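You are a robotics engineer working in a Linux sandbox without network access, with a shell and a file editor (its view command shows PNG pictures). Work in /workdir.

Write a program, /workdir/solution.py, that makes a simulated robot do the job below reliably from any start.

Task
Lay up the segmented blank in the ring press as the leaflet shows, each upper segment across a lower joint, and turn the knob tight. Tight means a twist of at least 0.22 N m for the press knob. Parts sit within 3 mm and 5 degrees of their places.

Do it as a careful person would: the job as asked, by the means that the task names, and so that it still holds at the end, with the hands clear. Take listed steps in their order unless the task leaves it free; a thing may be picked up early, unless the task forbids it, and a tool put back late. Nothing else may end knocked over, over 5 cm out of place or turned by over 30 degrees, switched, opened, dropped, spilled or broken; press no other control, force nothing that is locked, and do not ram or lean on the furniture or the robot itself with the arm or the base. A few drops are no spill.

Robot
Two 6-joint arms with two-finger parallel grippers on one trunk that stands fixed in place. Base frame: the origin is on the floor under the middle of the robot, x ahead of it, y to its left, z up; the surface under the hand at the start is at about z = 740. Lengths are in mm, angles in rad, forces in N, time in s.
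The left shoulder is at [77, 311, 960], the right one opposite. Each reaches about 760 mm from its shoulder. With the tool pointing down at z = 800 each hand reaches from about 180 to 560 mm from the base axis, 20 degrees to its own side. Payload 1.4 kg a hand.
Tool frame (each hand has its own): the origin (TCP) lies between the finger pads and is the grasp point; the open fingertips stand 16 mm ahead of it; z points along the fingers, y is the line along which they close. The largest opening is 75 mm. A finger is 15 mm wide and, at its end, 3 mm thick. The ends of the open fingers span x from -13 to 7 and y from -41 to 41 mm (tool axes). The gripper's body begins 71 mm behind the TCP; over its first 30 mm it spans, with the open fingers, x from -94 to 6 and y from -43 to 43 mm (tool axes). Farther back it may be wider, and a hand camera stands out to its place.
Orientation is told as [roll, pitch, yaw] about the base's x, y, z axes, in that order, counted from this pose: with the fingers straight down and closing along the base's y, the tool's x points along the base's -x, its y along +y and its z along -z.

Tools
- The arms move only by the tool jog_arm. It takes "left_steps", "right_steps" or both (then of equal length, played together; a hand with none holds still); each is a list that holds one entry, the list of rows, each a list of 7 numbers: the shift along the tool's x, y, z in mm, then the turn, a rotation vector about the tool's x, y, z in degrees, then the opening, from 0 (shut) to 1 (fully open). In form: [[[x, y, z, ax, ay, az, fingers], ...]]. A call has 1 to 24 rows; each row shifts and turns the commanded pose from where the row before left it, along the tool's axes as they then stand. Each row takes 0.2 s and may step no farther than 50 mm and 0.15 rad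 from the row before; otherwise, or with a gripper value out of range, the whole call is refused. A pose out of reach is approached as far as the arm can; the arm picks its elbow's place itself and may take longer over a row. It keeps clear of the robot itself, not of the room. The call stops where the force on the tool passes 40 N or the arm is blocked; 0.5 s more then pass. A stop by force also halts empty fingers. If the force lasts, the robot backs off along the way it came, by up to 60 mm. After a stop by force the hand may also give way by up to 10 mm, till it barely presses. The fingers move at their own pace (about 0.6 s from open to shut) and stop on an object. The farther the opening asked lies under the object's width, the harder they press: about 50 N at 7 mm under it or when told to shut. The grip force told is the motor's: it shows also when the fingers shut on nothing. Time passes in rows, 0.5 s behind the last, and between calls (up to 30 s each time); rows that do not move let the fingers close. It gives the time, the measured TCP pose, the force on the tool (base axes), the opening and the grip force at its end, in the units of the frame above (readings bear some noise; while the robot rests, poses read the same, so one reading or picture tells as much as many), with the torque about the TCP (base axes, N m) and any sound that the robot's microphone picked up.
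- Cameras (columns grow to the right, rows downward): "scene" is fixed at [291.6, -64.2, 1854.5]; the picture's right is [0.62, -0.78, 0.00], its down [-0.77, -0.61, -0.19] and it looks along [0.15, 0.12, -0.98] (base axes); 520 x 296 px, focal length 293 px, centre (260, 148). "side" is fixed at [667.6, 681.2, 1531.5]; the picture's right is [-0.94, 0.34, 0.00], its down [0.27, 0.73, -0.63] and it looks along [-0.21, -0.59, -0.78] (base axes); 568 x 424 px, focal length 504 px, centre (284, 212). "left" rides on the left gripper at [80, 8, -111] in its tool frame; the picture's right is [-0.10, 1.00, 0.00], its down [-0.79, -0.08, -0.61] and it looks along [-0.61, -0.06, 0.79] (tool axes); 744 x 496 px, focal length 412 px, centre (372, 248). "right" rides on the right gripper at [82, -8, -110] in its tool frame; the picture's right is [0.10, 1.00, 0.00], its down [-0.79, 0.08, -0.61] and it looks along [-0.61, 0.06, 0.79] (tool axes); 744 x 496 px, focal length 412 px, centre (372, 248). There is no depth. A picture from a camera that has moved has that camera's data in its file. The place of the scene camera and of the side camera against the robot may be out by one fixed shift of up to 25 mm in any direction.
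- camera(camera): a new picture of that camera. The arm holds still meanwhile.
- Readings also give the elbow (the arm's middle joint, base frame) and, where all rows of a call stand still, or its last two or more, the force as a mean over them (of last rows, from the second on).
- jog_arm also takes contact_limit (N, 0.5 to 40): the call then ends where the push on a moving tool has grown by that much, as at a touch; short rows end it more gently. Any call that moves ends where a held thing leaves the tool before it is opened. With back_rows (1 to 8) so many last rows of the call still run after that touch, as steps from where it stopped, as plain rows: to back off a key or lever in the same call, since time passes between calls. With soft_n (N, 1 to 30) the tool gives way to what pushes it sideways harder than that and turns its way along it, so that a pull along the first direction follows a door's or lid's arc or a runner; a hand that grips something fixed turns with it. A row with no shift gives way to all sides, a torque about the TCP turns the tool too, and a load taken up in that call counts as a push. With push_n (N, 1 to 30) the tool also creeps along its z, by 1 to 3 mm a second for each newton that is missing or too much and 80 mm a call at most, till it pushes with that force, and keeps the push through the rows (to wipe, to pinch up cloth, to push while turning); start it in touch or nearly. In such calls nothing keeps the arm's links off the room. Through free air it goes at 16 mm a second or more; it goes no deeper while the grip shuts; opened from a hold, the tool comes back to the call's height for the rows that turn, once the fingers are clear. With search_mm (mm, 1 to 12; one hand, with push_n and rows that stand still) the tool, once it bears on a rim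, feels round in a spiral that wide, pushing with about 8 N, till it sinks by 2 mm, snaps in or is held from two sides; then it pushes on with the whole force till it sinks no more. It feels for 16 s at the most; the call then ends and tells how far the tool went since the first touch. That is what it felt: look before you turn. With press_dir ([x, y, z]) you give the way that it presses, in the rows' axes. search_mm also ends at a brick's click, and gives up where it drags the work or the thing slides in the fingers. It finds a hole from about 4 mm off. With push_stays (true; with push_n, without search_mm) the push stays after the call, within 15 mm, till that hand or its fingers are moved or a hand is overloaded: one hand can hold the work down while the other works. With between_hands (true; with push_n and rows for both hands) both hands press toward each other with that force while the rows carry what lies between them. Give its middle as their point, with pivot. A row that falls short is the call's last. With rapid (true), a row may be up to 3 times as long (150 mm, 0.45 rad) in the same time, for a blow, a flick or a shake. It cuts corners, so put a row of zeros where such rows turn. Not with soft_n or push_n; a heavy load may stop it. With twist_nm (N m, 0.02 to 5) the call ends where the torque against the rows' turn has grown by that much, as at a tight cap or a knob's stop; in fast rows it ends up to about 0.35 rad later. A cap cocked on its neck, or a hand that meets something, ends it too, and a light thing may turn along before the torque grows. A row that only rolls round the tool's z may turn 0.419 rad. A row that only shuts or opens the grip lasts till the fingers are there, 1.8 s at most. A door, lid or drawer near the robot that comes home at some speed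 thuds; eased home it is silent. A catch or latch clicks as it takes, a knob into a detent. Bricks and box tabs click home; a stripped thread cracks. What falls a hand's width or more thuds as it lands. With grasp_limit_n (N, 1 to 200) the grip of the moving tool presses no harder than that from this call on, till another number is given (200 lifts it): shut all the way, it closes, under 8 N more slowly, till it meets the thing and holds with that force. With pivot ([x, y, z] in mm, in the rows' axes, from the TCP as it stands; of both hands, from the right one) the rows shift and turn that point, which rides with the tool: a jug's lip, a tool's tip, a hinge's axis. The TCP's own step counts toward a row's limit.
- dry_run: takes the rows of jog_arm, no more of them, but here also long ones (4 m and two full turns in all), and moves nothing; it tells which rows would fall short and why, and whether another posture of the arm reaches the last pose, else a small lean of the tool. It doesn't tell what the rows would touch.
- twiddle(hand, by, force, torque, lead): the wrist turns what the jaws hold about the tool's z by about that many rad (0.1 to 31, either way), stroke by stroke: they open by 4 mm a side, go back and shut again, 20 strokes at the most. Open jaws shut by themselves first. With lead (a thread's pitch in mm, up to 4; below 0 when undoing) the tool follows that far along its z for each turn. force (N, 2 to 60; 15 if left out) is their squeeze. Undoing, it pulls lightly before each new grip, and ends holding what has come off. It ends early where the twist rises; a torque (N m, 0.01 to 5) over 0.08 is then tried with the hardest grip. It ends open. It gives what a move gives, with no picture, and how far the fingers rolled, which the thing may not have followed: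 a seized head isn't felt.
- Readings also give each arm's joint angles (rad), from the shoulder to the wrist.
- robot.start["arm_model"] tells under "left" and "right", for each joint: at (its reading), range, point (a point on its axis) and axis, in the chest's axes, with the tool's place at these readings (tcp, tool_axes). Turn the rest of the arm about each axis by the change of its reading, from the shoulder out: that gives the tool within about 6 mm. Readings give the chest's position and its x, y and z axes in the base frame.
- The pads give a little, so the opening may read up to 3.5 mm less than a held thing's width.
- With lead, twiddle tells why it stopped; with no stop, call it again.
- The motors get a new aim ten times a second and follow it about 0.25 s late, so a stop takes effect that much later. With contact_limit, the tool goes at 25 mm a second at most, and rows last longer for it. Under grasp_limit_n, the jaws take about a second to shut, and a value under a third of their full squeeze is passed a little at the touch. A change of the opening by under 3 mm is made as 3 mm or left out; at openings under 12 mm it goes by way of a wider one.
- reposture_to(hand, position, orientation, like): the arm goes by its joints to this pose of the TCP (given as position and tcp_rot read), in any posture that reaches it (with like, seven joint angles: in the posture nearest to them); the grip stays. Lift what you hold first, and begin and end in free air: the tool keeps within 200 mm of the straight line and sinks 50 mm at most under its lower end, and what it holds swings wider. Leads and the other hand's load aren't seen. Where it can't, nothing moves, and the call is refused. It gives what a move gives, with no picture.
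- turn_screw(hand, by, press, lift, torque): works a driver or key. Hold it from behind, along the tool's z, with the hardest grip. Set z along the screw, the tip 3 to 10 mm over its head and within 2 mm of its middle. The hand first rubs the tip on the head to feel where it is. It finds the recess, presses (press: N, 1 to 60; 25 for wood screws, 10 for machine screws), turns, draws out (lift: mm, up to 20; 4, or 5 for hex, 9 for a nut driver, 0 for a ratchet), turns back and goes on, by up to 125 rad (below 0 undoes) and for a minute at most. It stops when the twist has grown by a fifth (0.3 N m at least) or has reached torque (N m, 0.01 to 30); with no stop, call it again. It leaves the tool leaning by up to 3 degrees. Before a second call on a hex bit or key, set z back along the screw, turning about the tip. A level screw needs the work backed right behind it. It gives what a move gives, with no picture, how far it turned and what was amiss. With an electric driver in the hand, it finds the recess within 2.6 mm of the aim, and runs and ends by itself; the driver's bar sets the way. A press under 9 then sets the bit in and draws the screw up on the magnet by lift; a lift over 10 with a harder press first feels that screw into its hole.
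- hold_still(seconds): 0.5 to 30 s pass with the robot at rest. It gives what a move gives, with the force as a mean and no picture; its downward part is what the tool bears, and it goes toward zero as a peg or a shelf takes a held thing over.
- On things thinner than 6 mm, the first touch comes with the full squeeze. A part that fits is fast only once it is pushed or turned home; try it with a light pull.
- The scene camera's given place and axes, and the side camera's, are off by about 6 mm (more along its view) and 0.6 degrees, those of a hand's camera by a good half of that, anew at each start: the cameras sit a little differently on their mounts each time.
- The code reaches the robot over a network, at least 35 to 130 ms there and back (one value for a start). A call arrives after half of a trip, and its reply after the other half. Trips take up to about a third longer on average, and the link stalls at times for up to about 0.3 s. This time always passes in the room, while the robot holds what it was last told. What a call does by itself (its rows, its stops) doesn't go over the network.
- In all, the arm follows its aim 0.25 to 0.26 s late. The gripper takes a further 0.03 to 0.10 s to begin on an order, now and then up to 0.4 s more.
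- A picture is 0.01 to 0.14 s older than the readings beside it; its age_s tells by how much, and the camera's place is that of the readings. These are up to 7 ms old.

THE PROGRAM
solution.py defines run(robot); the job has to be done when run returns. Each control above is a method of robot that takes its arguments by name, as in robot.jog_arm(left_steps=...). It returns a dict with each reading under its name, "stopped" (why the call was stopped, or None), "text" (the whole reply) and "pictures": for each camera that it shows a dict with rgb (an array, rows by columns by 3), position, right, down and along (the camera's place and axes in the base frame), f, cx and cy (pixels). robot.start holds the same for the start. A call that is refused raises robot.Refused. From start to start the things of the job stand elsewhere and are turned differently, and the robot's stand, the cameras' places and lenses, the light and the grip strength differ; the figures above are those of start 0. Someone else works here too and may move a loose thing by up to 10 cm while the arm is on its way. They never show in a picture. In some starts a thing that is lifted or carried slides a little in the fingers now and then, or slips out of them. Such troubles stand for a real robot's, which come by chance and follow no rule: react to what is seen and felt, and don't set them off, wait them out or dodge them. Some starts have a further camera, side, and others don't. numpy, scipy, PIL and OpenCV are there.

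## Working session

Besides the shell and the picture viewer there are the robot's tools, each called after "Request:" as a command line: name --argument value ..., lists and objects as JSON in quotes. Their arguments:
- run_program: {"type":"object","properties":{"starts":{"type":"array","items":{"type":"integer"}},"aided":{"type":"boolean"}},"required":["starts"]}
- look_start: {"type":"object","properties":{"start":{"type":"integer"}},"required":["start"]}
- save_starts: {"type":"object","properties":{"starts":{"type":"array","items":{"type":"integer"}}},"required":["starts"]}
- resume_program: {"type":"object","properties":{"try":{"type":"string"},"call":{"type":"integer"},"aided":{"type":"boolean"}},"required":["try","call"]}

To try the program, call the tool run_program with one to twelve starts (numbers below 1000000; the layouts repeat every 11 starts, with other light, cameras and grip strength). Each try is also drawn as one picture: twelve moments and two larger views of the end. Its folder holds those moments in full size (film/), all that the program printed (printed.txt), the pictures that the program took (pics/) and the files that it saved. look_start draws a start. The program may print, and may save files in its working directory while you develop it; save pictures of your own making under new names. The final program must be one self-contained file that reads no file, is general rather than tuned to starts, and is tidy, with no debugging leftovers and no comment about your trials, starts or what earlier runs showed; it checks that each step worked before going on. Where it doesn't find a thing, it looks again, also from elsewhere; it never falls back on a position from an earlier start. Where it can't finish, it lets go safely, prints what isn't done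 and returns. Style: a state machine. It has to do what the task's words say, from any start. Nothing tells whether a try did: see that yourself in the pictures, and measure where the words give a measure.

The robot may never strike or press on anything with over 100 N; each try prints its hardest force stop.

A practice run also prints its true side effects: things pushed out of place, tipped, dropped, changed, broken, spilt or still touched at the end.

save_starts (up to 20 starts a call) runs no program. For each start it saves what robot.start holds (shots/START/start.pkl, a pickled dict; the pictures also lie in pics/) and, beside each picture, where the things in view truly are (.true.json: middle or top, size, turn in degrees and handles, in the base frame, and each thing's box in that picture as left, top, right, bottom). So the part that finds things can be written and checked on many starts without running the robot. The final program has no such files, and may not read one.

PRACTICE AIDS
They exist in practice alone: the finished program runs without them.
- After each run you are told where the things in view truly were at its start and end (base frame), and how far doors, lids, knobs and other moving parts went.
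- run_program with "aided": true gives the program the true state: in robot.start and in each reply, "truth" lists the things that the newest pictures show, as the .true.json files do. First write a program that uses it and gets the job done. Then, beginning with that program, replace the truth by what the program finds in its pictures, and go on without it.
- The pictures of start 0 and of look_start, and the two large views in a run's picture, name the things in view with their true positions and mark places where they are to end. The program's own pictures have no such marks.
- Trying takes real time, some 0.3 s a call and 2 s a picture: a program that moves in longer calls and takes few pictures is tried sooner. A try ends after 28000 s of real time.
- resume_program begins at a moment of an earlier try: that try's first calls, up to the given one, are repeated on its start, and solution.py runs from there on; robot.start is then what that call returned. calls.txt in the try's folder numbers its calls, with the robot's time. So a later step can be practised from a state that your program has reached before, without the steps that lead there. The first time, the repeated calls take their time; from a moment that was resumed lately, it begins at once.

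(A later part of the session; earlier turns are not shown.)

```bash
cd /workdir && sed -n 330,600p src/skills.py; cat tmp/harness.py tmp/e13.py tmp/r18.py tmp/rp.py tmp/holds.py
```

```text
        fit = max(fits, key=lambda fit: fit.quality)
        LOG("fits", flat.quality, difference(press @ seat.T, flat.T), fit.quality, difference(press @ seat.T, fit.T))
        fit = flat if flat.quality > fit.quality - 0.06 else fit
        LOG("laid", view, thing, fit)
        offset = difference(press @ seat.T, fit.T)
        return fit, offset, fit.quality > 0.33 and offset[2] < 2.8 and norm(offset[3:5]) < 4 * DEG

    def lay_segment(self, arm, seat):
        """Lays the held segment in its seat; it comes down outside its neighbours and goes in from there."""
        scene, thing = self.scene, arm.held
        up = 4.5 if seat.layer else 9.0
        aside = 6.5 if any(seat.adjoins(t.seat) for t in scene.laid) else 0.0
        self.travel(arm, self.tool_for(arm, seat.near(out=aside, up=LIFT + 3)))
        self.sight_over_press(arm, 12)
        if not Room(scene, arm).space(self.tool_for(arm, seat.near(up=up)), arm.width + SPARE - 4):
            raise Trouble(f"the {thing.kind.name} is held in a way that leaves the hand no room")
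        for attempt in range(2):
            above = self.tool_for(arm, seat.near(out=aside, up=LIFT))
            if attempt or norm((above - arm.T)[:3, 3]) > 12:
                arm.line(above)
            if aside:
                arm.settle(above, arm.weights((scene.press.T @ seat.T)[:3, :3], (1.5, 3, 6, 3, 3, 2)))
            goal = self.tool_for(arm, seat.near(out=aside, up=up + 2))
            arm.line(goal, 8)
            if (arm.T - goal)[2, 3] < 7.5:
                break
        else:
            raise Trouble(f"something is in the way of the {thing.kind.name}")
        if seat.layer:
            self.touch_down(arm, self.between_neighbours(seat))
        else:
            self.hold_at(arm, seat.near(up=up), (0.8, 0.65, 2.0, 2.5, 1.5, 1.3), self.sight_over_press)
        LOG("rel", difference(scene.press.T @ seat.T, thing.T))
        self.let_go(arm)
        thing.seat, thing.T = seat, scene.press.T @ seat.T
        view = scene.look(arm)
        self.refit(view, scene.press, 6)
        fit, offset, flat = self.fit_laid(view, thing)
        LOG("LAID", thing.kind.name[:3], SEATS.index(seat), offset, flat)
        thing.T = fit.T
        if not flat or norm(offset[:2]) > 3.0:
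            thing.seat, thing.failures = None, thing.failures + 1
        self.withdraw(arm)

    def inspect(self, layer):
        """Looks at a layer with both cameras and frees the seats whose segments do not sit; tells whether all do."""
        scene = self.scene
        sightings = {thing: [] for thing in scene.laid if thing.seat.layer == layer}
        for arm in sorted(self.arms, key=lambda arm: arm not in self.busy):
            view = self.look_at(arm, scene.press.p + 30 * UP, 245, steepest=20, opening=Arm.OPEN)
            if view is not None and self.sees_press(view, 12):
                for thing, seen in sightings.items():
                    seen.append(self.fit_laid(view, thing))
        for thing, seen in sightings.items():
            if not seen:
                raise Trouble("the press is not to be seen")
            weights = np.array([(fit.quality * fit.seen + 0.01) ** 3 for fit, _, _ in seen])
            offsets, flats = (np.array([sighting[i] for sighting in seen]) for i in (1, 2))
            offset = np.average(offsets, 0, weights * np.where(flats, 1.0, 0.3))
            LOG("insp", SEATS.index(thing.seat), *[x for s in seen for x in (s[0].quality, s[0].seen, s[1])])
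            thing.T = nudged(scene.press.T @ thing.seat.T, offset)
            allowed = min(1.6 + 0.3 * thing.failures, 2.4) if layer and len(sightings) < 8 else 2.4
            if weights @ flats < 0.25 * weights.sum() or norm(offset[:2]) > allowed or abs(offset[5]) > 3.5 * DEG:
                LOG("UNSEATED", SEATS.index(thing.seat), offset)
                thing.seat, thing.failures = None, thing.failures + 1
        return all(thing.seat for thing in sightings)

    def sight_from_aside(self, arm):
        """Places the press against the held thing as the other arm's camera sees the two."""
        scene, thing = self.scene, arm.held
        view = scene.look(scene.other(arm))
        thing.T = expected = arm.T @ arm.in_hand
        guesses = [shift(unit(thing.p - view.eye) * depth) @ expected for depth in (0, -6, 6, -12, 12)]
        fit = search(view, thing.shape, guesses, int(16 * view.scale_at(thing.p)), (12, 12, 8, 4, 4, 0.1), keep=5)
        LOG("held", view, thing, fit)
        if fit.quality < 0.5:
            raise Trouble(f"the {thing.kind.name} is not to be seen over the rod")
        thing.T = fit.T
        scene.move_press(fit.T @ inv(expected) @ scene.press.T)
        self.refit(view, scene.press, 16)
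        scene.move_press(expected @ inv(fit.T) @ scene.press.T)
        thing.T = expected

    def watch(self, arm):
        """Has the other arm look at the rod from its side."""
        watcher = self.scene.other(arm)
        for view in ((290, 0, 45), (320, 0, 40), (290, 20 * watcher.side, 45), (370, 0, 45)):
            if self.look_at(watcher, self.scene.press.p + 60 * UP, *view, alone=False) is not None:
                return
        raise Trouble(f"the {watcher.name} camera gets no view of the rod")

    def lay_plate(self, arm, seat, turn):
        """Threads the held plate on the rod and lowers it on the ring."""
        scene, thing = self.scene, arm.held

        def at(up):
            return turned(seat.near(up=up), turn)

        def height():
            return difference(scene.press.T @ seat.T, thing.T)[2]

        self.travel(arm, self.tool_for(arm, at(seat.travel + 22)))
        self.sight_held(arm, scene.look(arm), 3)
        self.watch(arm)
        self.sight_from_aside(arm)
        for _ in range(7):
            arm.line(self.tool_for(arm, at(seat.travel + 5)), 6)
            self.hold_at(arm, at(seat.travel + 3), (0.6, 0.6, 1.6, 1.2, 1.2, 20), self.sight_from_aside)
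            arm.line(self.tool_for(arm, at(seat.travel - 12)), 4)
            self.sight_from_aside(arm)
            LOG("PLATE", difference(scene.press.T @ at(seat.travel), thing.T))
            if height() < seat.travel - 3.5:
                break
        else:
            raise Trouble("the plate does not go on the rod")
        for over in (0, 3, 7, 12):
            before = height()
            arm.line(self.tool_for(arm, at(-over)), 5)
            self.sight_from_aside(arm)
            LOG("PLATE", difference(scene.press.T @ at(0), thing.T))
            if height() < 1.5 or before - 1.0 < height() < 4.0:
                break
        self.let_go(arm)
        thing.seat, thing.T = seat, scene.press.T @ at(0)
        self.withdraw(arm)
        view = scene.look(scene.other(arm))
        self.refit(view, scene.press, 16)
        self.refit(view, thing, 6)
        LOG("LAID plate", difference(scene.press.T @ at(0), thing.T))
        if height() > 3.5 or tilt_of(thing.T) > 4 * DEG:
            thing.seat = None
            raise Trouble("the plate does not lie flat on the ring")
        thing.T = pose(about(2, yaw_of(thing.T)), thing.p)

    def sight_over_plate(self, arm, reach=6):
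        """Finds the plate's hub, and with it the rod, and the knob if it is held, with the hand's own camera."""
        scene = self.scene
        view, plate = scene.look(arm), scene.the(TOP_PLATE)
        if arm.held is not None:
            self.sight_held(arm, view, 3)
        guesses = [shift(unit(plate.p - view.eye) * depth) @ plate.T for depth in reach * np.array([0, -0.5, 0.5, -1, 1])]
        others = scene.bodies(plate, *(t for t in scene.laid if t.shape is SEGMENT))
        fit = search(view, PLATE, guesses, int(reach * view.scale_at(plate.p)), (reach, reach, 4, 1, 1, 0.1), others, keep=5)
        LOG("plate", view, plate, fit)
        if fit.quality < 0.45:
            raise Trouble("the plate is not where it was")
        scene.move_press(shift(apply(fit.T, PLATE_TOP * UP) - apply(plate.T, PLATE_TOP * UP)) @ scene.press.T)
        return view

    def turn_knob(self, arm, degrees, drift, step):
        """Turns the gripped knob clockwise about the rod, aiming to drift meanwhile; tells whether the twist rose."""
        knob, before = self.scene.the(STAR_KNOB), arm.T
        shares = np.linspace(0, 1, int(degrees / 8) + 2)[1:]
        shifts = np.outer(shares, drift - degrees * PITCH / 360 * UP)
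        poses = pose(about(2, -shares * degrees * DEG), knob.p + shifts) @ shift(-knob.p) @ before
        try:
            arm.trace(poses, step, twist_nm=self.TWIST)
        except Stopped as stop:
            LOG("TWIST", stop, arm.moment * 100)
            if "torque" not in str(stop):
                raise
            return True
        finally:
            knob.T = rigid(arm.T @ inv(before) @ knob.T)
        return False

    def start_knob(self, arm, seat, start, length):
        """Sets the held knob on the rod's end and gives it a first turn, which a light pull has to prove."""
        scene, knob = self.scene, arm.held

        def at(up):
            return turned(seat.near(up=seat.travel + up), start)

        def height():
            self.sight_over_plate(arm)
            LOG("KNOB", difference(scene.press.T @ at(0), knob.T))
            return difference(scene.press.T @ at(0), knob.T)[2]

        self.travel(arm, self.tool_for(arm, at(22)))
        self.sight_over_plate(arm, 12)
        for _ in range(5):
            arm.line(self.tool_for(arm, at(9)), 6)
            self.hold_at(arm, at(4), (0.7, 0.7, 1.8, 1.5, 1.5, 8), self.sight_over_plate)
            arm.line(self.tool_for(arm, at(-5)), 3)
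            height()
            self.turn_knob(arm, min(length, 60), -4 * UP, 25)
            low, T = height(), arm.T
            arm.line(lifted(T, 6), 3)
            if height() < min(low + 1.5, 2.0):
                arm.line(T, 3)
                self.let_go(arm)
                knob.seat = seat
                return self.withdraw(arm)
            arm.line(lifted(arm.T, 6))
        raise Trouble("the knob does not take the thread")

    def sight_knob(self, arm):
        """Finds the knob on the rod; returns its offset from its seat on the hub."""
        scene, knob = self.scene, self.scene.the(STAR_KNOB)
        view = self.sight_over_plate(arm, 10)
        place = scene.press.T @ knob.seat.T
        level = pose(about(2, yaw_of(knob.T)), (*place[:2, 3], knob.p[2]))
        fit = search(view, KNOB, list(turned(level, (0, -15, 15, 30))), 8, (1.5, 1.5, 3, 1, 1, 15), scene.bodies(knob), keep=4)
        LOG("knob", view, knob, fit)
        if fit.quality < 0.4:
            raise Trouble("the knob is not on the rod")
        knob.T = pose(about(2, yaw_of(fit.T)), fit.T[:3, 3])
        return difference(place, knob.T)

    def tighten(self, arm, G, start, length):
        """Turns the knob stroke by stroke; tells whether it is down on the hub and has twice stopped the hand."""
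        scene, knob = self.scene, self.scene.the(STAR_KNOB)
        LOG("STROKES", arm.name, round(tilt_of(G) / DEG), start, length)

        def tool(turn, up=0.0):
            return pose(about(2, yaw_of(scene.press.T) + turn * DEG), knob.p + up * UP) @ G

        self.travel(arm, tool(start, 25), KNOB_OPENING)
        self.sight_knob(arm)
        arm.line(tool(start))
        home, bias, stops = knob.p, -2.0 * UP, 0
        for _ in range(self.MOST_STROKES):
            offset = self.sight_knob(arm)
            turn = start - (start + 12 - offset[5] / DEG) % 60 + 12
            if abs(turn - start) > 14:
                arm.line(tool(turn))
            arm.settle(tool(turn), arm.weights(WORLD, (2, 2, 2.2, 4, 4, 5)), 2)
            arm.grip(0.0)
            if not 32 < arm.width < 43:
                raise Trouble("the fingers missed the knob")
            before, degrees = knob.T, 30.0 if stops else max(turn - start + length, 20.0)
            homeward = np.clip(0.5 * (home - knob.p), -4, 4) * (1, 1, 0)
            stopped = self.turn_knob(arm, degrees, (bias + homeward) * degrees / length, 9 if stops else 36)
            done, moved = -wrap(yaw_of(knob.T) - yaw_of(before)) / DEG, (knob.T - before)[:3, 3]
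            LOG("STROKE", offset, round(turn - start), arm.width, round(done), moved, bias, scene.press.p[:2], arm.moment * 100)
            scene.move_press(shift(moved * (1, 1, 0)) @ scene.press.T)
            knob.T = pose(about(2, yaw_of(knob.T)), before[:3, 3] + moved * (1, 1, 0) - done * PITCH / 360 * UP)
            if done > 0.7 * length:
                bias = np.clip(bias + 0.6 * np.r_[(homeward - moved)[:2], -max(moved[2], 0.0)], -9, 9)
            arm.grip(KNOB_OPENING)
            stops = stops + 1 if stopped and done < 15 else int(stopped)
            if stops >= 2 and offset[2] < 3.0:
                return True
            arm.trace([tool(t) for t in np.linspace(turn - done, start, 12)[1:]], 48)
        return False


# ---- dev harness
import pickle, os, time
np.set_printoptions(precision=1, suppress=True, linewidth=200)
class Rec:
    def __init__(s, robot): s.r = robot; s.start = robot.start; s.Refused = robot.Refused; s.n = 0; s.t = robot.start['time']; s.truth = None; s.reply = robot.start
    def __getattr__(s, name):
        def call(**kw):
            s.n += 1; r = getattr(s.r, name)(**kw); s.t = r.get('time', s.t); s.truth = r.get('truth', s.truth)
            if name != 'camera': s.reply = r
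            return r
        return call
SEATS = [None] + sum(LEAFLET, [])
REC = None; VERB = 1; OUT = None; NPIC = [0]
def LOG(tag, *a):
    if len(a) == 3 and isinstance(a[0], View):
        view, thing, fit = a
        if getattr(view, 'im', None) is None: view.im = np.ascontiguousarray(cv2.resize(view.smooth[:, :, ::-1].astype(np.uint8), None, fx=1.5, fy=1.5)); view.k = REC.n
        o = Outline(view, thing.shape, fit.T, [] if tag == 'held' else REC.W.scene.bodies(thing), 5.0)
        for p in (o.seen_at(fit.T)[0] if len(o) else []): cv2.circle(view.im, tuple(int(((x + .5) * 1.5 - .5) * 16) for x in p), 12, (0, 255, 0) if tag != 'press' else (255, 0, 255), -1, cv2.LINE_AA, 4)
        cv2.imwrite(f'v{view.k:04d}.jpg', view.im[::-1, ::-1])
        d = difference(thing.T, fit.T); d[3:] /= DEG
        txt = f'{tag} q{fit.quality:.2f} s{fit.seen:.2f} d{d}'
    else:
        txt = tag + ' ' + ' '.join(str(np.r_[x[:3], x[3:] / DEG]) if isinstance(x, np.ndarray) and x.shape == (6,) else '%.2f' % x if isinstance(x, float) else str(x) for x in a)
    line = f'[{REC.n} {REC.t:.0f}s] {txt}'
    open('log.txt', 'a').write(line + '\n')
    if tag in PRINTED: print(line)
def save(W, J=None):
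    S = W.scene
    arms = [{k: v for k, v in a.__dict__.items() if k not in ('robot', 'kin', 'told', 'held')} | dict(held=S.things.index(a.held) if a.held else None) for a in S.arms]
    extra = {k: v for k, v in S.__dict__.items() if isinstance(v, (np.ndarray, float, int))}
    pickle.dump(dict(arms=arms, press=S.press.T, extra=extra, things=[(t.kind.name, t.T, t.trust, SEATS.index(t.seat)) for t in S.things], job=J and dict(inspected=[k.name for k in J.inspected], searches=J.searches, spot=J.spot, pf=S.press.failures, f=[t.failures for t in S.things]), busy=[S.arms.index(a) for a in W.busy], n=REC.n, start=REC.first), open(f'state{REC.n}.pkl', 'wb'))
    LOG('saved', REC.n)
def begin(robot, resume=None):
    global REC
    REC = Rec(robot); REC.first = {k: v for k, v in robot.start.items()}
    if resume:
        D = pickle.load(open(resume, 'rb')); REC.start = REC.first = D['start']; REC.n = D['n']
    REC.W = W = Worker(REC); S = W.scene
    if resume:
        kinds = {k.name: k for k in PARTS}; S.press = Thing(RING_PRESS, D['press']); S.__dict__.update(D['extra'])
        for k, T, trust, st in D['things']: S.things.append(Thing(kinds[k], T, trust)); S.things[-1].seat = SEATS[st]
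        for a, d in zip(S.arms, D['arms']):
            a.__dict__.update(d); a.set_errors(a.errors); a.held = None if d['held'] is None else S.things[d['held']]
        W.busy = [S.arms[i] for i in D['busy']]; W.saved = D.get('job')
    return W
LIMIT = [1900, 10]
def STOP(J):
    if REC.t > LIMIT[0] or open('log.txt').read().count('TROUBLE') > LIMIT[1]: print('dev limit'); return True
    return False
PRINTED = ('TROUBLE', 'REFUSED', 'LOST')
def PROBE(*a): pass
def job_of(W):
    J = Job(W); d = getattr(W, 'saved', None)
    if d:
        J.inspected = {k for k in PARTS if k.name in d['inspected']}; J.searches = d['searches']; J.spot = d['spot']; W.scene.press.failures = d['pf']
        for t, f in zip(W.scene.things, d['f']): t.failures = f
    return J
RESUME = None
def run(robot):
    W = begin(robot, RESUME); J = job_of(W)
    if RESUME: return J.run(J.choose)
    for a in W.scene.arms: a.mount = find_mount(a, robot.start['pictures'][a.name]).T
    J.run(J.calibrate)
def PROBE(J, arm, G, start):
    if not os.getcwd().endswith(('start13', 'start21', 'start5')): return
    W, S = J.worker, J.scene; knob = S.the(STAR_KNOB)
    def tool(turn, up=0.0): return pose(about(2, yaw_of(S.press.T) + turn * DEG), knob.p + up * UP) @ G
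    for grip, bear in ((0, 0), (1, 1), (1, 14)):
        arm.line(tool(start)); offset = W.sight_knob(arm); turn = start - (start + 12 - offset[5] / DEG) % 60 + 12
        arm.line(tool(turn)); arm.settle(tool(turn), arm.weights(WORLD, (2, 2, 2.2, 4, 4, 5)), 2)
        if grip: arm.grip(0.0)
        before = arm.T; prev = arm.q; rows = []
        for a in np.arange(1.5, 25, 1.5):
            q = arm.kin.inverse(pose(about(2, -a * DEG), knob.p - bear * UP) @ shift(-knob.p) @ before)
            q1 = arm.kin.inverse(pose(about(2, -(a + 1.5) * DEG), knob.p - bear * UP) @ shift(-knob.p) @ before)
            arm.play([q + np.sign(q1 - q) * arm.LEAD])
            f = REC.reply.get(arm.name + '_wrist_force', [0, 0, 0])
            rows.append('%.1f:%d/%d' % (-arm.twist(before, arm.T)[5] / DEG, arm.moment[2] * 100, f[2]))
            if 'crack' in REC.reply['text'] or 'click' in REC.reply['text']: LOG('SOUND', a, REC.reply['text'][-150:])
        LOG('PROBE', grip, bear, offset, *rows)
        arm.grip(KNOB_OPENING)
    LOG('PROBE end', W.sight_knob(arm))
RESUME = '/workdir/runs/' + {'21': '017_start21/state427', '13': '017_start13/state324', '17': '017_start17/state391', '14': '017_start14/state540'}[os.getcwd().split('start')[-1].split('_')[0].split('/')[0]] + '.pkl'
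LIMIT[:] = [1750, 6]
import sys;sys.path.insert(0,'/workdir/tmp')
from dev import *
use('kin','vis','shapes','arm','colour','grasp','scene','plan','choose','skills','job')
exec(open('/workdir/tmp/harness.py').read())
def LOG(*a): pass
class R0:
    Refused=Exception
    def __init__(s,st): s.start=st
def state(run,k):
    f=f'/workdir/runs/{run}/state{k}.pkl';return begin(R0(pickle.load(open(f,'rb'))['start']),f)
def states(run): return sorted(int(os.path.basename(f)[5:-4]) for f in glob.glob(f'/workdir/runs/{run}/state*.pkl'))
def view_of(W,run,k,width=0.0):
    name,f=callpics(run)[k];pic=load_pic(f);S=W.scene;a=S.arms[name=='right'];o=S.other(a)
    a.joints=a.told.inverse(camera_pose(pic)@inv(a.told_mount));a.width=width
    o.joints=o.kin.inverse(tool_pose((290,470*o.side,950),35*o.side,10))
    return S.view(a,pic)
def nm(t): return '%s(%d,%d)'%(t.kind.name[:3],*t.p[:2])
def draw(im,view,things,sc=1,col=(0,255,0)):
    for t in things:
        o=Outline(view,t.shape,t.T,[],4.0)
        if len(o): dots(im,o.seen_at(t.T)[0],sc,col)
    return im
# collects held pictures (tool frame) from logs
from rp import *
import re
def holds(run,first=0):
    L=open(f'/workdir/runs/{run}/log.txt').read().split('\n');num=lambda l:int(l.split()[0][1:]);out=[];cur=None
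    P=pics(run);c=[int(l.split()[0]) for l in open(f'/workdir/runs/{run}/calls.txt') if 'camera' in l];cp=dict(zip(c[len(c)-len(P):],P))
    W=state(run,states(run)[0])
    for l in L:
        m=re.match(r'\[(\d+) \d+s\] pick (\w+) \[.*\] (\w+) (\d+) (\w+)',l)
        if m: cur=dict(run=run,kind=m[2],arm=W.scene.arms[m[3]=='right'],g=int(m[4]),pics=[],k=int(m[1]));out.append(cur)
        elif cur and '] width' in l: cur['w']=float(l.split()[-1])
        elif cur and '] held q' in l: cur['pics'].append((num(l),cp[num(l)][1]))
        elif cur and 'landed' in l: cur=None
    return [h for h in out if len(h['pics'])>=2 and h['kind'] in('wal','map','pad')]
def hview(h,i): return View(load_pic(h['pics'][i][1]),h['arm'].mount,hand_bodies(np.eye(4),h['w']))
def seg(c,double,inset=0):
    def face(inset, z):
        y = np.array([1, 1, -1, -1]) * (WIDE / 2 - inset)
        half = LONG / 2 - inset / math.cos(MITRE) + (y - WIDE / 2) * math.tan(MITRE)
        return np.c_[half * [1, -1, -1, 1], y, np.full(4, z)]
    h=11
    if double:
        faces = [face(c, h), face(0, h - c), face(0, c - h), face(c, -h)]
        return Shape([Solid(np.concatenate(faces))], [loop(f) for f in faces] + [np.stack(faces[1:3], 1)])
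    faces = [face(3.0, h), face(inset, h - c), face(inset, c - h), face(3.0, -h)]
    return Shape([Solid(np.concatenate(faces))], [loop(faces[1]), loop(faces[2]), np.stack(faces[1:3], 1)])
```

```bash
cd /workdir && cat tmp/lg.sh tmp/u12.py tmp/u13.py tmp/dev.py tmp/lm.py; ls runs | tail -30; grep -v "press q\|saved\|state " runs/018_start21/log.txt | cut -c1-170 | head -120
```

```text
#!/bin/sh
# lg.sh run [regex] : upper-case lines of a log
grep -E "^\[[0-9]+ [0-9]+s\] +(${2:-[A-Z]})" /workdir/runs/$1/log.txt | cut -c1-${3:-130}
from holds import *
H=holds('017_start21')[:16]+holds('017_start13')[:12]+holds('017_start17')[:12]+holds('017_start14')[:14]+holds('018_start21')[:5]
H=H[int(sys.argv[1])::2]
M={'s.7':seg(.7,0),'s.4':seg(.4,0,.2),'d.5':seg(.5,1),'d.8':seg(.8,1)};R={k:[] for k in M};t0=time.time()
for h in H:
    G=SEGMENT_GRASPS.T[h['g']];T0=inv(G);V=[hview(h,i) for i in range(min(4,len(h['pics'])))]
    for n,s in M.items():
        best=[];frac=[]
        for v in V:
            ray=unit(T0[:3,3]-v.eye);F=[]
            for dep,ry in ((0,0),(-2.5,0),(2.5,0),(0,3),(0,-3)):
                g=shift(ray*dep)@pose(about(1,ry*DEG))@T0;F.append(search(v,s,[g],18,(6,1,6,2,8,2),keep=1))
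            b=max(F,key=lambda f:f.quality);best.append(b);frac.append(np.mean([norm((f.T-b.T)[:3,3])<.6 for f in F]))
        P=np.array([b.T[:3,3] for b in best]);D=np.array([difference(np.eye(4),b.T@G) for b in best]);D[:,3:]/=DEG
        R[n].append((h['kind'],h['g']>=20,np.ptp(P,axis=0).max(),np.mean(frac),np.mean([b.quality for b in best]),np.median(D,0)))
pickle.dump(R,open(f'/tmp/R{sys.argv[1]}.pkl','wb'));print(time.time()-t0)
import pickle,numpy as np
np.set_printoptions(precision=2,suppress=True,linewidth=200)
A,B=[pickle.load(open(f'/tmp/R{i}.pkl','rb')) for i in (0,1)]
for n in A:
    r=A[n]+B[n]
    for key in (('wal',False),('map',False),('wal',True),('map',True)):
        x=[e for e in r if e[:2]==key]
        if x: print(n,key,len(x),'ptp',np.percentile([e[2] for e in x],[50,90,100]),'frac %.2f q %.2f'%(np.mean([e[3] for e in x]),np.mean([e[4] for e in x])),np.mean([e[5] for e in x],0),np.std([e[5] for e in x],0))
import sys,os,pickle,glob,time,json
sys.path.insert(0,'/workdir/tmp')
from plot import panel,grid
def use(*names):
    g=sys._getframe(1).f_globals
    for n in names: exec(compile(open(f'/workdir/src/{n}.py').read(),f'/workdir/src/{n}.py','exec'),g)
import numpy as np,cv2
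np.set_printoptions(precision=2,suppress=True,linewidth=200)
def canvas(pic,sc=1,g=1):
    rgb=pic['rgb'] if isinstance(pic,dict) else pic.smooth
    im=(255*(np.asarray(rgb)[:,:,::-1]/255.)**g).astype(np.uint8)
    return cv2.resize(im,None,fx=sc,fy=sc,interpolation=cv2.INTER_CUBIC)
def dots(im,uv,sc=1,col=(0,255,0),r=1):
    for p in np.reshape(uv,(-1,2)):
        if np.abs(p).max()<5000: cv2.circle(im,tuple(int(round(((x+.5)*sc-.5)*16)) for x in p),int(r*16*.8),col,-1,cv2.LINE_AA,4)
def flip(im): return np.ascontiguousarray(im[::-1,::-1])
class Rob:
    def __init__(s,start): s.start=start
def start(n): return pickle.load(open(f'/workdir/shots/{n}/start.pkl','rb'))
def truth(n):
    th={}
    for f in glob.glob(f'/workdir/shots/{n%11}/pics/*.true.json')+glob.glob(f'/workdir/shots/{n%11+11}/pics/*.true.json'):
        for t in json.load(open(f))['things']: th[(t['name'],round(t['centre'][0]/10),round(t['centre'][1]/10))]=t
    return list(th.values())
def pics(run):
    out=[]
    for f in sorted(glob.glob(f'/workdir/runs/{run}/pics/*.png'),key=lambda f:int(os.path.basename(f).split('_')[0])):
        b=os.path.basename(f)
        if not b.startswith('000'): out.append((b.split('_')[1][:-4],f))
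    return out
def load_pic(f):
    j=json.load(open(f[:-4]+'.json'));j['rgb']=cv2.imread(f)[:,:,::-1].copy();return j
def callpics(run):
    c=[int(l.split()[0]) for l in open(f'/workdir/runs/{run}/calls.txt') if 'camera' in l];return dict(zip(c,pics(run)))
# logic mock: ideal robot, perception stubbed, offline scene
import sys;sys.path.insert(0,'/workdir/tmp')
import mock,runpy,os,pickle,time,numpy as np
def go(n,tail):
    os.makedirs(f'/tmp/mock/start{n}',exist_ok=True);os.chdir(f'/tmp/mock/start{n}');open('log.txt','w')
    g={};exec(compile(open('/workdir/solution.py').read(),'solution.py','exec'),g);m=mock.Mock(n)
    Fit=g['Fit'];g['search']=lambda v,s,gs,*a,**k:Fit(gs[0],.9,1.);g['find_mount']=lambda a,p:Fit(a.mount)
    L0=g['LOG'];g['LOG']=lambda t,*a:None if a and isinstance(a[0],g['View']) else L0(t,*a)
    g['save']=lambda *a:None;g['LIMIT'][0]=3000
    def cal(W):
        S=W.scene;off,P=pickle.load(open(f'/workdir/tmp/off{n}.pkl','rb'));S.press=g['Thing'](g['RING_PRESS'],P);S.given=S.home=P;K={k.name:k for k in g['PARTS']}
        S.things=[g['Thing'](K[k],T,t) for k,T,t in pickle.load(open(f'/workdir/tmp/scene{n}.pkl','rb'))];return True
    g['Mover'].calibrate=cal;g['Scene'].take_stock=lambda s,v,thorough=False:None
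    lo=g['Mover'].look_over
    def look_over(W,spot,forget=0,vary=0):
        lo(W,spot,0,vary)
        for t in W.scene.loose:
            if np.linalg.norm(t.p-spot)<5 and t.T[2,2]<.8: t.T=g['pose'](np.eye(3),(*t.p[:2],760))
    g['Mover'].look_over=look_over
    grip=g['Arm'].grip;want=[0]
    def gr(a,o):
        grip(a,o)
        if o==0 and want[0]: a.fake=want[0];want[0]=0
        elif o>0: a.fake=None
        if getattr(a,'fake',None): a.width=a.fake
    rd=g['Arm'].read
    def read(a,r):
        rd(a,r)
        if getattr(a,'fake',None): a.width=a.fake
    g['Arm'].grip=gr;g['Arm'].read=read
    down=g['Handler'].reach_down
    def rdn(W,arm,thing,G,opening): down(W,arm,thing,G,opening);want[0]=8 if thing is W.scene.press else opening-17
    g['Handler'].reach_down=rdn
    fl=g['Worker'].fit_laid;g['Worker'].fit_laid=lambda W,v,t:(Fit(W.scene.press.T@t.seat.T,.9,1),np.zeros(6),True)
    tk=g['Worker'].turn_knob;cnt=[0]
    def turn(W,arm,deg,drift,step):
        cnt[0]+=1;stop=cnt[0]>19;tk(W,arm,5 if stop else deg,drift,step);want[0]=36;return stop
    g['Worker'].turn_knob=turn
    ss=g['Worker'].sight_over_plate
    def sop(W,arm,reach=6):
        v=ss(W,arm,reach)
        if arm.held is not None and cnt[0]: arm.held.T=W.scene.press.T@g['LEAFLET'][-1][0].near(up=8)
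        return v
    g['Worker'].sight_over_plate=sop
    t0=time.time();g['run'](m);print('mock',n,'t %.0f calls %d pics %d cpu %.0f'%(m.t,m.calls,m.pics,time.time()-t0))
for n in sys.argv[1:]: go(int(n),None)
011_start4
012_start0
012_start1
012_start10
012_start2
012_start3
012_start4
012_start5
012_start6
012_start7
012_start8
012_start9
013_start0
013_start5
014_start5
014_start9
015_start0
015_start8
016_start0
016_start1
016_start5
016_start6
016_start7
017_start11
017_start13
017_start14
017_start17
017_start19
017_start21
018_start21
[430 735s] fits 0.69 [-0.2  0.2  0.  -0.  -0.  -0. ] 0.81 [-1.1 -1.1  1.5 -2.8 -1.1 -1.3]
[430 735s] laid q0.81 s0.53 d[-1.1 -1.1  1.8 -2.8 -1.1 -1.3]
[430 735s] fits 0.65 [ 1.7  0.8  0.  -0.1 -0.  -0. ] 0.74 [-0.6  0.   0.2 -2.9 -6.1 -0. ]
[430 735s] laid q0.74 s0.35 d[-0.6  0.   0.5 -2.9 -6.1 -0. ]
[430 735s] fits 0.81 [0.4 0.1 0.2 0.  0.  0.3] 0.88 [ 1.9 -0.3  1.7  0.1  0.6  0. ]
[430 735s] laid q0.88 s0.52 d[ 1.9 -0.3  2.   0.1  0.6  0. ]
[430 735s] fits 0.75 [ 0.9  0.1 -0.   0.   0.   0.1] 0.79 [-0.2  2.7  3.7  1.1  1.  -0.5]
[430 735s] laid q0.75 s0.60 d[0.9 0.1 0.3 0.  0.  0.1]
[430 735s] fits 0.86 [-0.2 -0.1  0.  -0.   0.   0.4] 0.78 [ 0.2  0.6  2.  -0.1 -5.3  2.2]
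[430 735s] laid q0.86 s0.41 d[-0.2 -0.1  0.3 -0.   0.   0.4]
[430 735s] fits 0.72 [-1.6  0.2  0.1  0.  -0.   0.1] 0.75 [-1.3 -0.3  0.8 -2.   0.1  0.6]
[430 735s] laid q0.72 s0.35 d[-1.6  0.2  0.4  0.  -0.   0.1]
[430 735s] fits 0.78 [-0.6  0.2 -0.1  0.   0.  -0.4] 0.81 [ 0.4  0.3 -0.1  0.4  3.5 -1.5]
[430 735s] laid q0.78 s0.41 d[-0.6  0.2  0.2  0.   0.  -0.4]
[430 735s] fits 0.87 [ 2.  -0.2 -0.   0.  -0.   0. ] 0.88 [ 0.8 -1.6  1.3 -0.1  0.6  0.8]
[430 735s] laid q0.87 s0.34 d[ 2.  -0.2  0.3  0.  -0.   0. ]
[434 746s] fits 0.71 [-0.3  0.6 -0.1 -0.  -0.1  0.1] 0.73 [-0.1  1.7 -0.9  5.  -6.7  0.7]
[434 746s] laid q0.71 s0.60 d[-0.3  0.6  0.2 -0.  -0.1  0.1]
[434 746s] fits 0.80 [ 1.7  0.1  0.  -0.   0.   0.1] 0.81 [ 1.4  1.   2.4  0.5  1.6 -0.4]
[434 746s] laid q0.80 s0.57 d[ 1.7  0.1  0.3 -0.   0.   0.1]
[434 746s] fits 0.88 [ 0.  -0.  -0.   0.  -0.   0.2] 0.85 [ 0.5 -1.8  1.9 -0.5  0.4  0.4]
[434 746s] laid q0.88 s0.29 d[ 0.  -0.   0.3  0.  -0.   0.2]
[434 746s] fits 0.85 [ 1.1 -0.2  0.   0.   0.  -0. ] 0.86 [ 1.  -0.2  0.1  0.1 -1.3 -0.3]
[434 746s] laid q0.85 s0.40 d[ 1.1 -0.2  0.3  0.   0.  -0. ]
[434 746s] fits 0.76 [ 0.4 -0.3  0.1 -0.   0.   0.4] 0.83 [ 1.6  0.3  2.6 -0.1  4.5 -0.5]
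[434 746s] laid q0.83 s0.65 d[ 1.6  0.3  2.9 -0.1  4.5 -0.5]
[434 746s] fits 0.60 [ 0.9  0.4 -0.  -0.  -0.  -0. ] 0.63 [-1.1 -0.   0.7 -2.9  3.2  1.5]
[434 746s] laid q0.60 s0.34 d[ 0.9  0.4  0.3 -0.  -0.  -0. ]
[434 746s] fits 0.86 [ 0.3 -0.1  0.1  0.   0.  -0.1] 0.88 [ 1.8 -1.7  2.3 -1.1  1.5  0.6]
[434 746s] laid q0.86 s0.42 d[ 0.3 -0.1  0.4  0.   0.  -0.1]
[434 746s] fits 0.88 [-1.8 -0.2 -0.   0.   0.   0.2] 0.88 [-2.1 -1.   0.8 -0.2 -0.3  0.1]
[434 746s] laid q0.88 s0.52 d[-1.8 -0.2  0.3  0.   0.   0.2]
[434 746s] insp 3 0.81 0.53 [-1.1 -1.1  1.5 -2.8 -1.1 -1.3] 0.71 0.60 [-0.3  0.6 -0.1 -0.  -0.1  0.1]
[434 746s] insp 4 0.74 0.35 [-0.6  0.   0.2 -2.9 -6.1 -0. ] 0.80 0.57 [ 1.7  0.1  0.  -0.   0.   0.1]
[434 746s] insp 8 0.88 0.52 [ 1.9 -0.3  1.7  0.1  0.6  0. ] 0.88 0.29 [ 0.  -0.  -0.   0.  -0.   0.2]
[434 746s] insp 6 0.75 0.60 [ 0.9  0.1 -0.   0.   0.   0.1] 0.85 0.40 [ 1.1 -0.2  0.   0.   0.  -0. ]
[434 746s] insp 5 0.86 0.41 [-0.2 -0.1  0.  -0.   0.   0.4] 0.83 0.65 [ 1.6  0.3  2.6 -0.1  4.5 -0.5]
[434 746s] UNSEATED 5 [ 0.7  0.1  1.4 -0.1  2.3 -0.1]
[434 746s] insp 2 0.72 0.35 [-1.6  0.2  0.1  0.  -0.   0.1] 0.60 0.34 [ 0.9  0.4 -0.  -0.  -0.  -0. ]
[434 746s] insp 7 0.78 0.41 [-0.6  0.2 -0.1  0.   0.  -0.4] 0.86 0.42 [ 0.3 -0.1  0.1  0.   0.  -0.1]
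[434 746s] insp 1 0.87 0.34 [ 2.  -0.2 -0.   0.  -0.   0. ] 0.88 0.52 [-1.8 -0.2 -0.   0.   0.   0.2]
[434 746s] pick wal [452.  57. 773.] right 6 5
[438 758s] refit q0.91 s0.52 d[ 5.6 -1.1 -1.4 -0.2 -2.8  0.6]
[440 760s] refit q0.90 s0.52 d[-0.4  1.1 -0.4  1.1 -2.1 -0.1]
[441 763s] at grasp [-0.1  1.9 -0.9 -0.3  0.4  0. ]
[442 764s] width 27.20
[444 766s] held q0.75 s0.83 d[-6.1 -0.3  4.4 -0.5  1.6  0.4]
[446 768s] held q0.72 s0.82 d[-0.   0.1  0.   0.1 -0.   0.1]
[449 772s] held q0.70 s0.63 d[ 2.6  0.4 -1.3  0.2 -0.8 -0.1]
[449 772s] hold [ 1.8  9.4 -1.9  0.8 -0.1 -0.5] [-2.2, -14.2, 0.9, -0.3, 0.1, 0.4]
[453 776s] held q0.74 s0.49 d[ 1.4 -0.4 -0.8 -0.6 -0.1 -0.9]
[453 776s] hold [ 1.1 -1.1 -1.8 -1.4 -0.9 -1.1] [-1.1, 1.2, 0.9, 0.6, 0.6, 0.9]
[456 778s] held q0.73 s0.49 d[ 0.2 -0.2 -0.2 -0.4  0.  -0.6]
[456 778s] hold [ 1.2  0.4 -0.8 -2.  -1.1 -0.3] [-1.2, -1.3, 0.4, 0.8, 0.7, 0.2]
[458 779s] held q0.75 s0.50 d[ 0.   0.  -0.  -0.1 -0.   0. ]
[458 779s] hold [ 0.2 -0.4 -0.8 -2.1 -1.1 -0.5] [0.1, -0.1, 0.4, 0.8, 0.7, 0.4]
[458 779s] rel [ 0.2 -0.4  8.2 -2.1 -1.1 -0.5]
[460 782s] fits 0.77 [-1.   0.4  0.2  0.  -0.  -0.1] 0.88 [ 2.7  0.9 -1.8 -0.7 -1.3 -0.2]
[460 782s] laid q0.88 s0.39 d[ 2.7  0.9 -1.8 -0.7 -1.3 -0.2]
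[460 782s] LAID wal 5 [ 2.7  0.9 -1.8 -0.7 -1.3 -0.2] True
[464 788s] fits 0.64 [-2.   0.1  0.  -0.   0.  -0. ] 0.80 [-1.1 -1.6  1.9 -3.1 -1.7 -1.6]
[464 788s] laid q0.80 s0.51 d[-0.3 -1.4  1.2 -1.6 -1.1 -0.9]
[464 788s] fits 0.64 [ 1.1  0.1 -0.1 -0.  -0.   0. ] 0.72 [-0.7  0.1  0.4 -2.3 -4.7  0.3]
[464 788s] laid q0.72 s0.33 d[-2.2  0.1  0.4 -2.1 -4.3  0.2]
[464 788s] fits 0.84 [ 0.   0.2  0.   0.  -0.   0.3] 0.86 [ 2.  -0.3  1.9  0.1  0.6 -0.2]
[464 788s] laid q0.84 s0.32 d[-1.6  0.5 -1.4 -0.1 -0.5  0.3]
[464 788s] fits 0.79 [-0.9  0.5 -0.1  0.  -0.   0.4] 0.79 [-1.   1.2  0.7  0.9 -0.5  0.7]
[464 788s] laid q0.79 s0.59 d[-1.9  0.5 -0.1  0.  -0.   0.3]
[464 788s] fits 0.85 [-0.5  0.6 -0.1 -0.   0.  -0. ] 0.83 [-0.7  1.   0.6  0.3  2.9 -0.7]
[464 788s] laid q0.85 s0.50 d[-3.2 -0.3  1.8  0.6  1.3  0.2]
[464 788s] fits 0.85 [ 0.   0.   0.  -0.  -0.  -0.1] 0.84 [ 0.  -1.1  0.9 -0.3 -0.1 -0.1]
[464 788s] laid q0.85 s0.37 d[ 0.8 -0.3 -0.  -0.   0.  -0.1]
[464 788s] fits 0.67 [-0.9 -0.6  0.1  0.1 -0.  -0.4] 0.70 [ 1.5  2.1  1.4  9.3 -1.5 -0. ]
[464 788s] laid q0.67 s0.41 d[-0.8 -0.6  0.1  0.  -0.1 -0.2]
[464 788s] fits 0.86 [ 0.1 -0.3  0.1  0.   0.   0. ] 0.88 [ 0.5 -1.1  0.9 -0.1  0.5  0.3]
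[464 788s] laid q0.86 s0.49 d[ 1.  -0.1  0.1  0.   0.  -0.1]
[467 798s] fits 0.69 [ 1.6  0.5 -0.  -0.  -0.  -0.1] 0.74 [-0.4  1.3 -1.   3.8  5.3 -0.6]
[467 798s] laid q0.69 s0.34 d[ 2.3  0.8 -0.7  1.4  0.6  0.5]
[467 798s] fits 0.78 [ 1.6  0.2  0.  -0.  -0.  -0.6] 0.84 [ 1.1  1.5  0.6  3.8  1.8 -1.4]
[467 798s] laid q0.78 s0.55 d[ 0.   0.1 -0.   0.1  0.3 -0.6]
[467 798s] fits 0.82 [ 0.2 -0.  -0.  -0.  -0.   0.2] 0.83 [ 0.8 -1.5  1.5 -0.5 -0.6 -0.3]
[467 798s] laid q0.82 s0.41 d[-1.4  0.3 -1.5 -0.1 -0.5  0.1]
[467 798s] fits 0.72 [-0.8  0.4 -0.1 -0.   0.   0.2] 0.74 [ 0.3  0.2  0.3 -1.7  3.   0.8]
[467 798s] laid q0.72 s0.55 d[-1.7  0.5 -0.  -0.   0.   0.1]
[467 798s] fits 0.78 [ 2.4  0.5 -0.  -0.1  0.  -0.1] 0.80 [-0.1  1.3  2.7  0.2 -0.4  0.2]
[467 798s] laid q0.78 s0.49 d[-0.3 -0.4  1.8  0.6  1.3  0.1]
[467 798s] fits 0.66 [ 0.4  0.4  0.1 -0.   0.  -0.4] 0.67 [-0.6 -0.   1.1 -0.8  2.9  0.9]
[467 798s] laid q0.66 s0.33 d[ 1.1  0.1  0.  -0.   0.  -0.5]
[467 798s] fits 0.86 [ 0.4 -0.  -0.  -0.   0.  -0. ] 0.86 [ 1.2 -1.3  1.7 -1.   0.2  0. ]
[467 798s] laid q0.86 s0.41 d[ 0.4 -0.  -0.  -0.  -0.   0.2]
[467 798s] fits 0.86 [-1.5 -0.1 -0.1  0.   0.   0.1] 0.83 [-2.3 -1.4  1.3 -0.5  0.7  0.6]
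[467 798s] laid q0.86 s0.50 d[-0.6  0.1 -0.  -0.  -0.  -0. ]
[467 798s] insp 3 0.80 0.51 [-1.1 -1.6  1.9 -3.1 -1.7 -1.6] 0.69 0.34 [ 1.6  0.5 -0.  -0.  -0.  -0.1]
[467 798s] insp 4 0.72 0.33 [-0.7  0.1  0.4 -2.3 -4.7  0.3] 0.78 0.55 [ 1.6  0.2  0.  -0.  -0.  -0.6]
[467 798s] insp 8 0.84 0.32 [ 0.   0.2  0.   0.  -0.   0.3] 0.82 0.41 [ 0.2 -0.  -0.  -0.  -0.   0.2]
[467 798s] insp 6 0.79 0.59 [-0.9  0.5 -0.1  0.  -0.   0.4] 0.72 0.55 [-0.8  0.4 -0.1 -0.   0.   0.2]
[467 798s] insp 5 0.85 0.50 [-0.5  0.6 -0.1 -0.   0.  -0. ] 0.78 0.49 [ 2.4  0.5 -0.  -0.1  0.  -0.1]
[467 798s] insp 2 0.85 0.37 [ 0.   0.   0.  -0.  -0.  -0.1] 0.66 0.33 [ 0.4  0.4  0.1 -0.   0.  -0.4]
[467 798s] insp 7 0.67 0.41 [-0.9 -0.6  0.1  0.1 -0.  -0.4] 0.86 0.41 [ 0.4 -0.  -0.  -0.   0.  -0. ]
[467 798s] insp 1 0.86 0.49 [ 0.1 -0.3  0.1  0.   0.   0. ] 0.86 0.50 [-1.5 -0.1 -0.1  0.   0.   0.1]
[467 798s] pick map [534. 185. 761.] left 4 10
[469 803s] refit q0.94 s1.00 d[ 1.2 -1.6 -2.9  0.1 -0.3 -0. ]
[473 809s] at grasp [ 0.4 -0.3  0.4  0.2  0.3 -0. ]
[474 810s] width 27.00
[476 812s] held q0.91 s0.74 d[-0.6 -0.1  0.1  0.   0.  -0.1]
[478 815s] held q0.92 s0.74 d[-0. -0.  0.  0. -0. -0.]
[480 817s] held q0.92 s0.74 d[ 0.1  0.  -0.   0.  -0.   0.1]
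[480 817s] hold [0.9 1.6 3.9 0.3 0.  0.1] [0.0, -4.1, 0.2, -0.3, -0.3, -0.0]
[482 819s] held q0.91 s0.74 d[ 0.  -0.   0.  -0.1 -0.  -0. ]
[482 819s] hold [ 0.8 -1.6  4.3 -0.5  0.4 -0. ] [0.2, 0.6, -0.1, 0.1, -0.6, 0.0]
[484 820s] held q0.93 s0.73 d[ 0.1 -0.  -0.1 -0.  -0.  -0. ]
[484 820s] landed [-0.4 -0.3  0.1 -0.   0.9 -0. ]
[484 820s] rel [-0.4  0.1  0.1 -0.   0.9 -0. ]
[486 822s] fits 0.84 [-0.6  0.1 -0.1  0.1 -0.1  0. ] 0.68 [ 1.9 -0.6 -2.6 -0.1 -0.9 -0.3]
[486 822s] laid q0.84 s1.00 d[-0.6  0.1 -0.1  0.1 -0.1  0. ]
[486 822s] LAID map 10 [-0.6  0.1 -0.1  0.1 -0.1  0. ] True
[487 824s] pick map [609. 439. 761.] left 46 11
[489 828s] refit q0.93 s1.00 d[-0.4 -1.2 -2.6 -0.3 -0.2 -0. ]
[491 832s] at grasp [-1.   0.2 -0.8  0.4 -0.5 -0.2]
[492 833s] width 48.80
```

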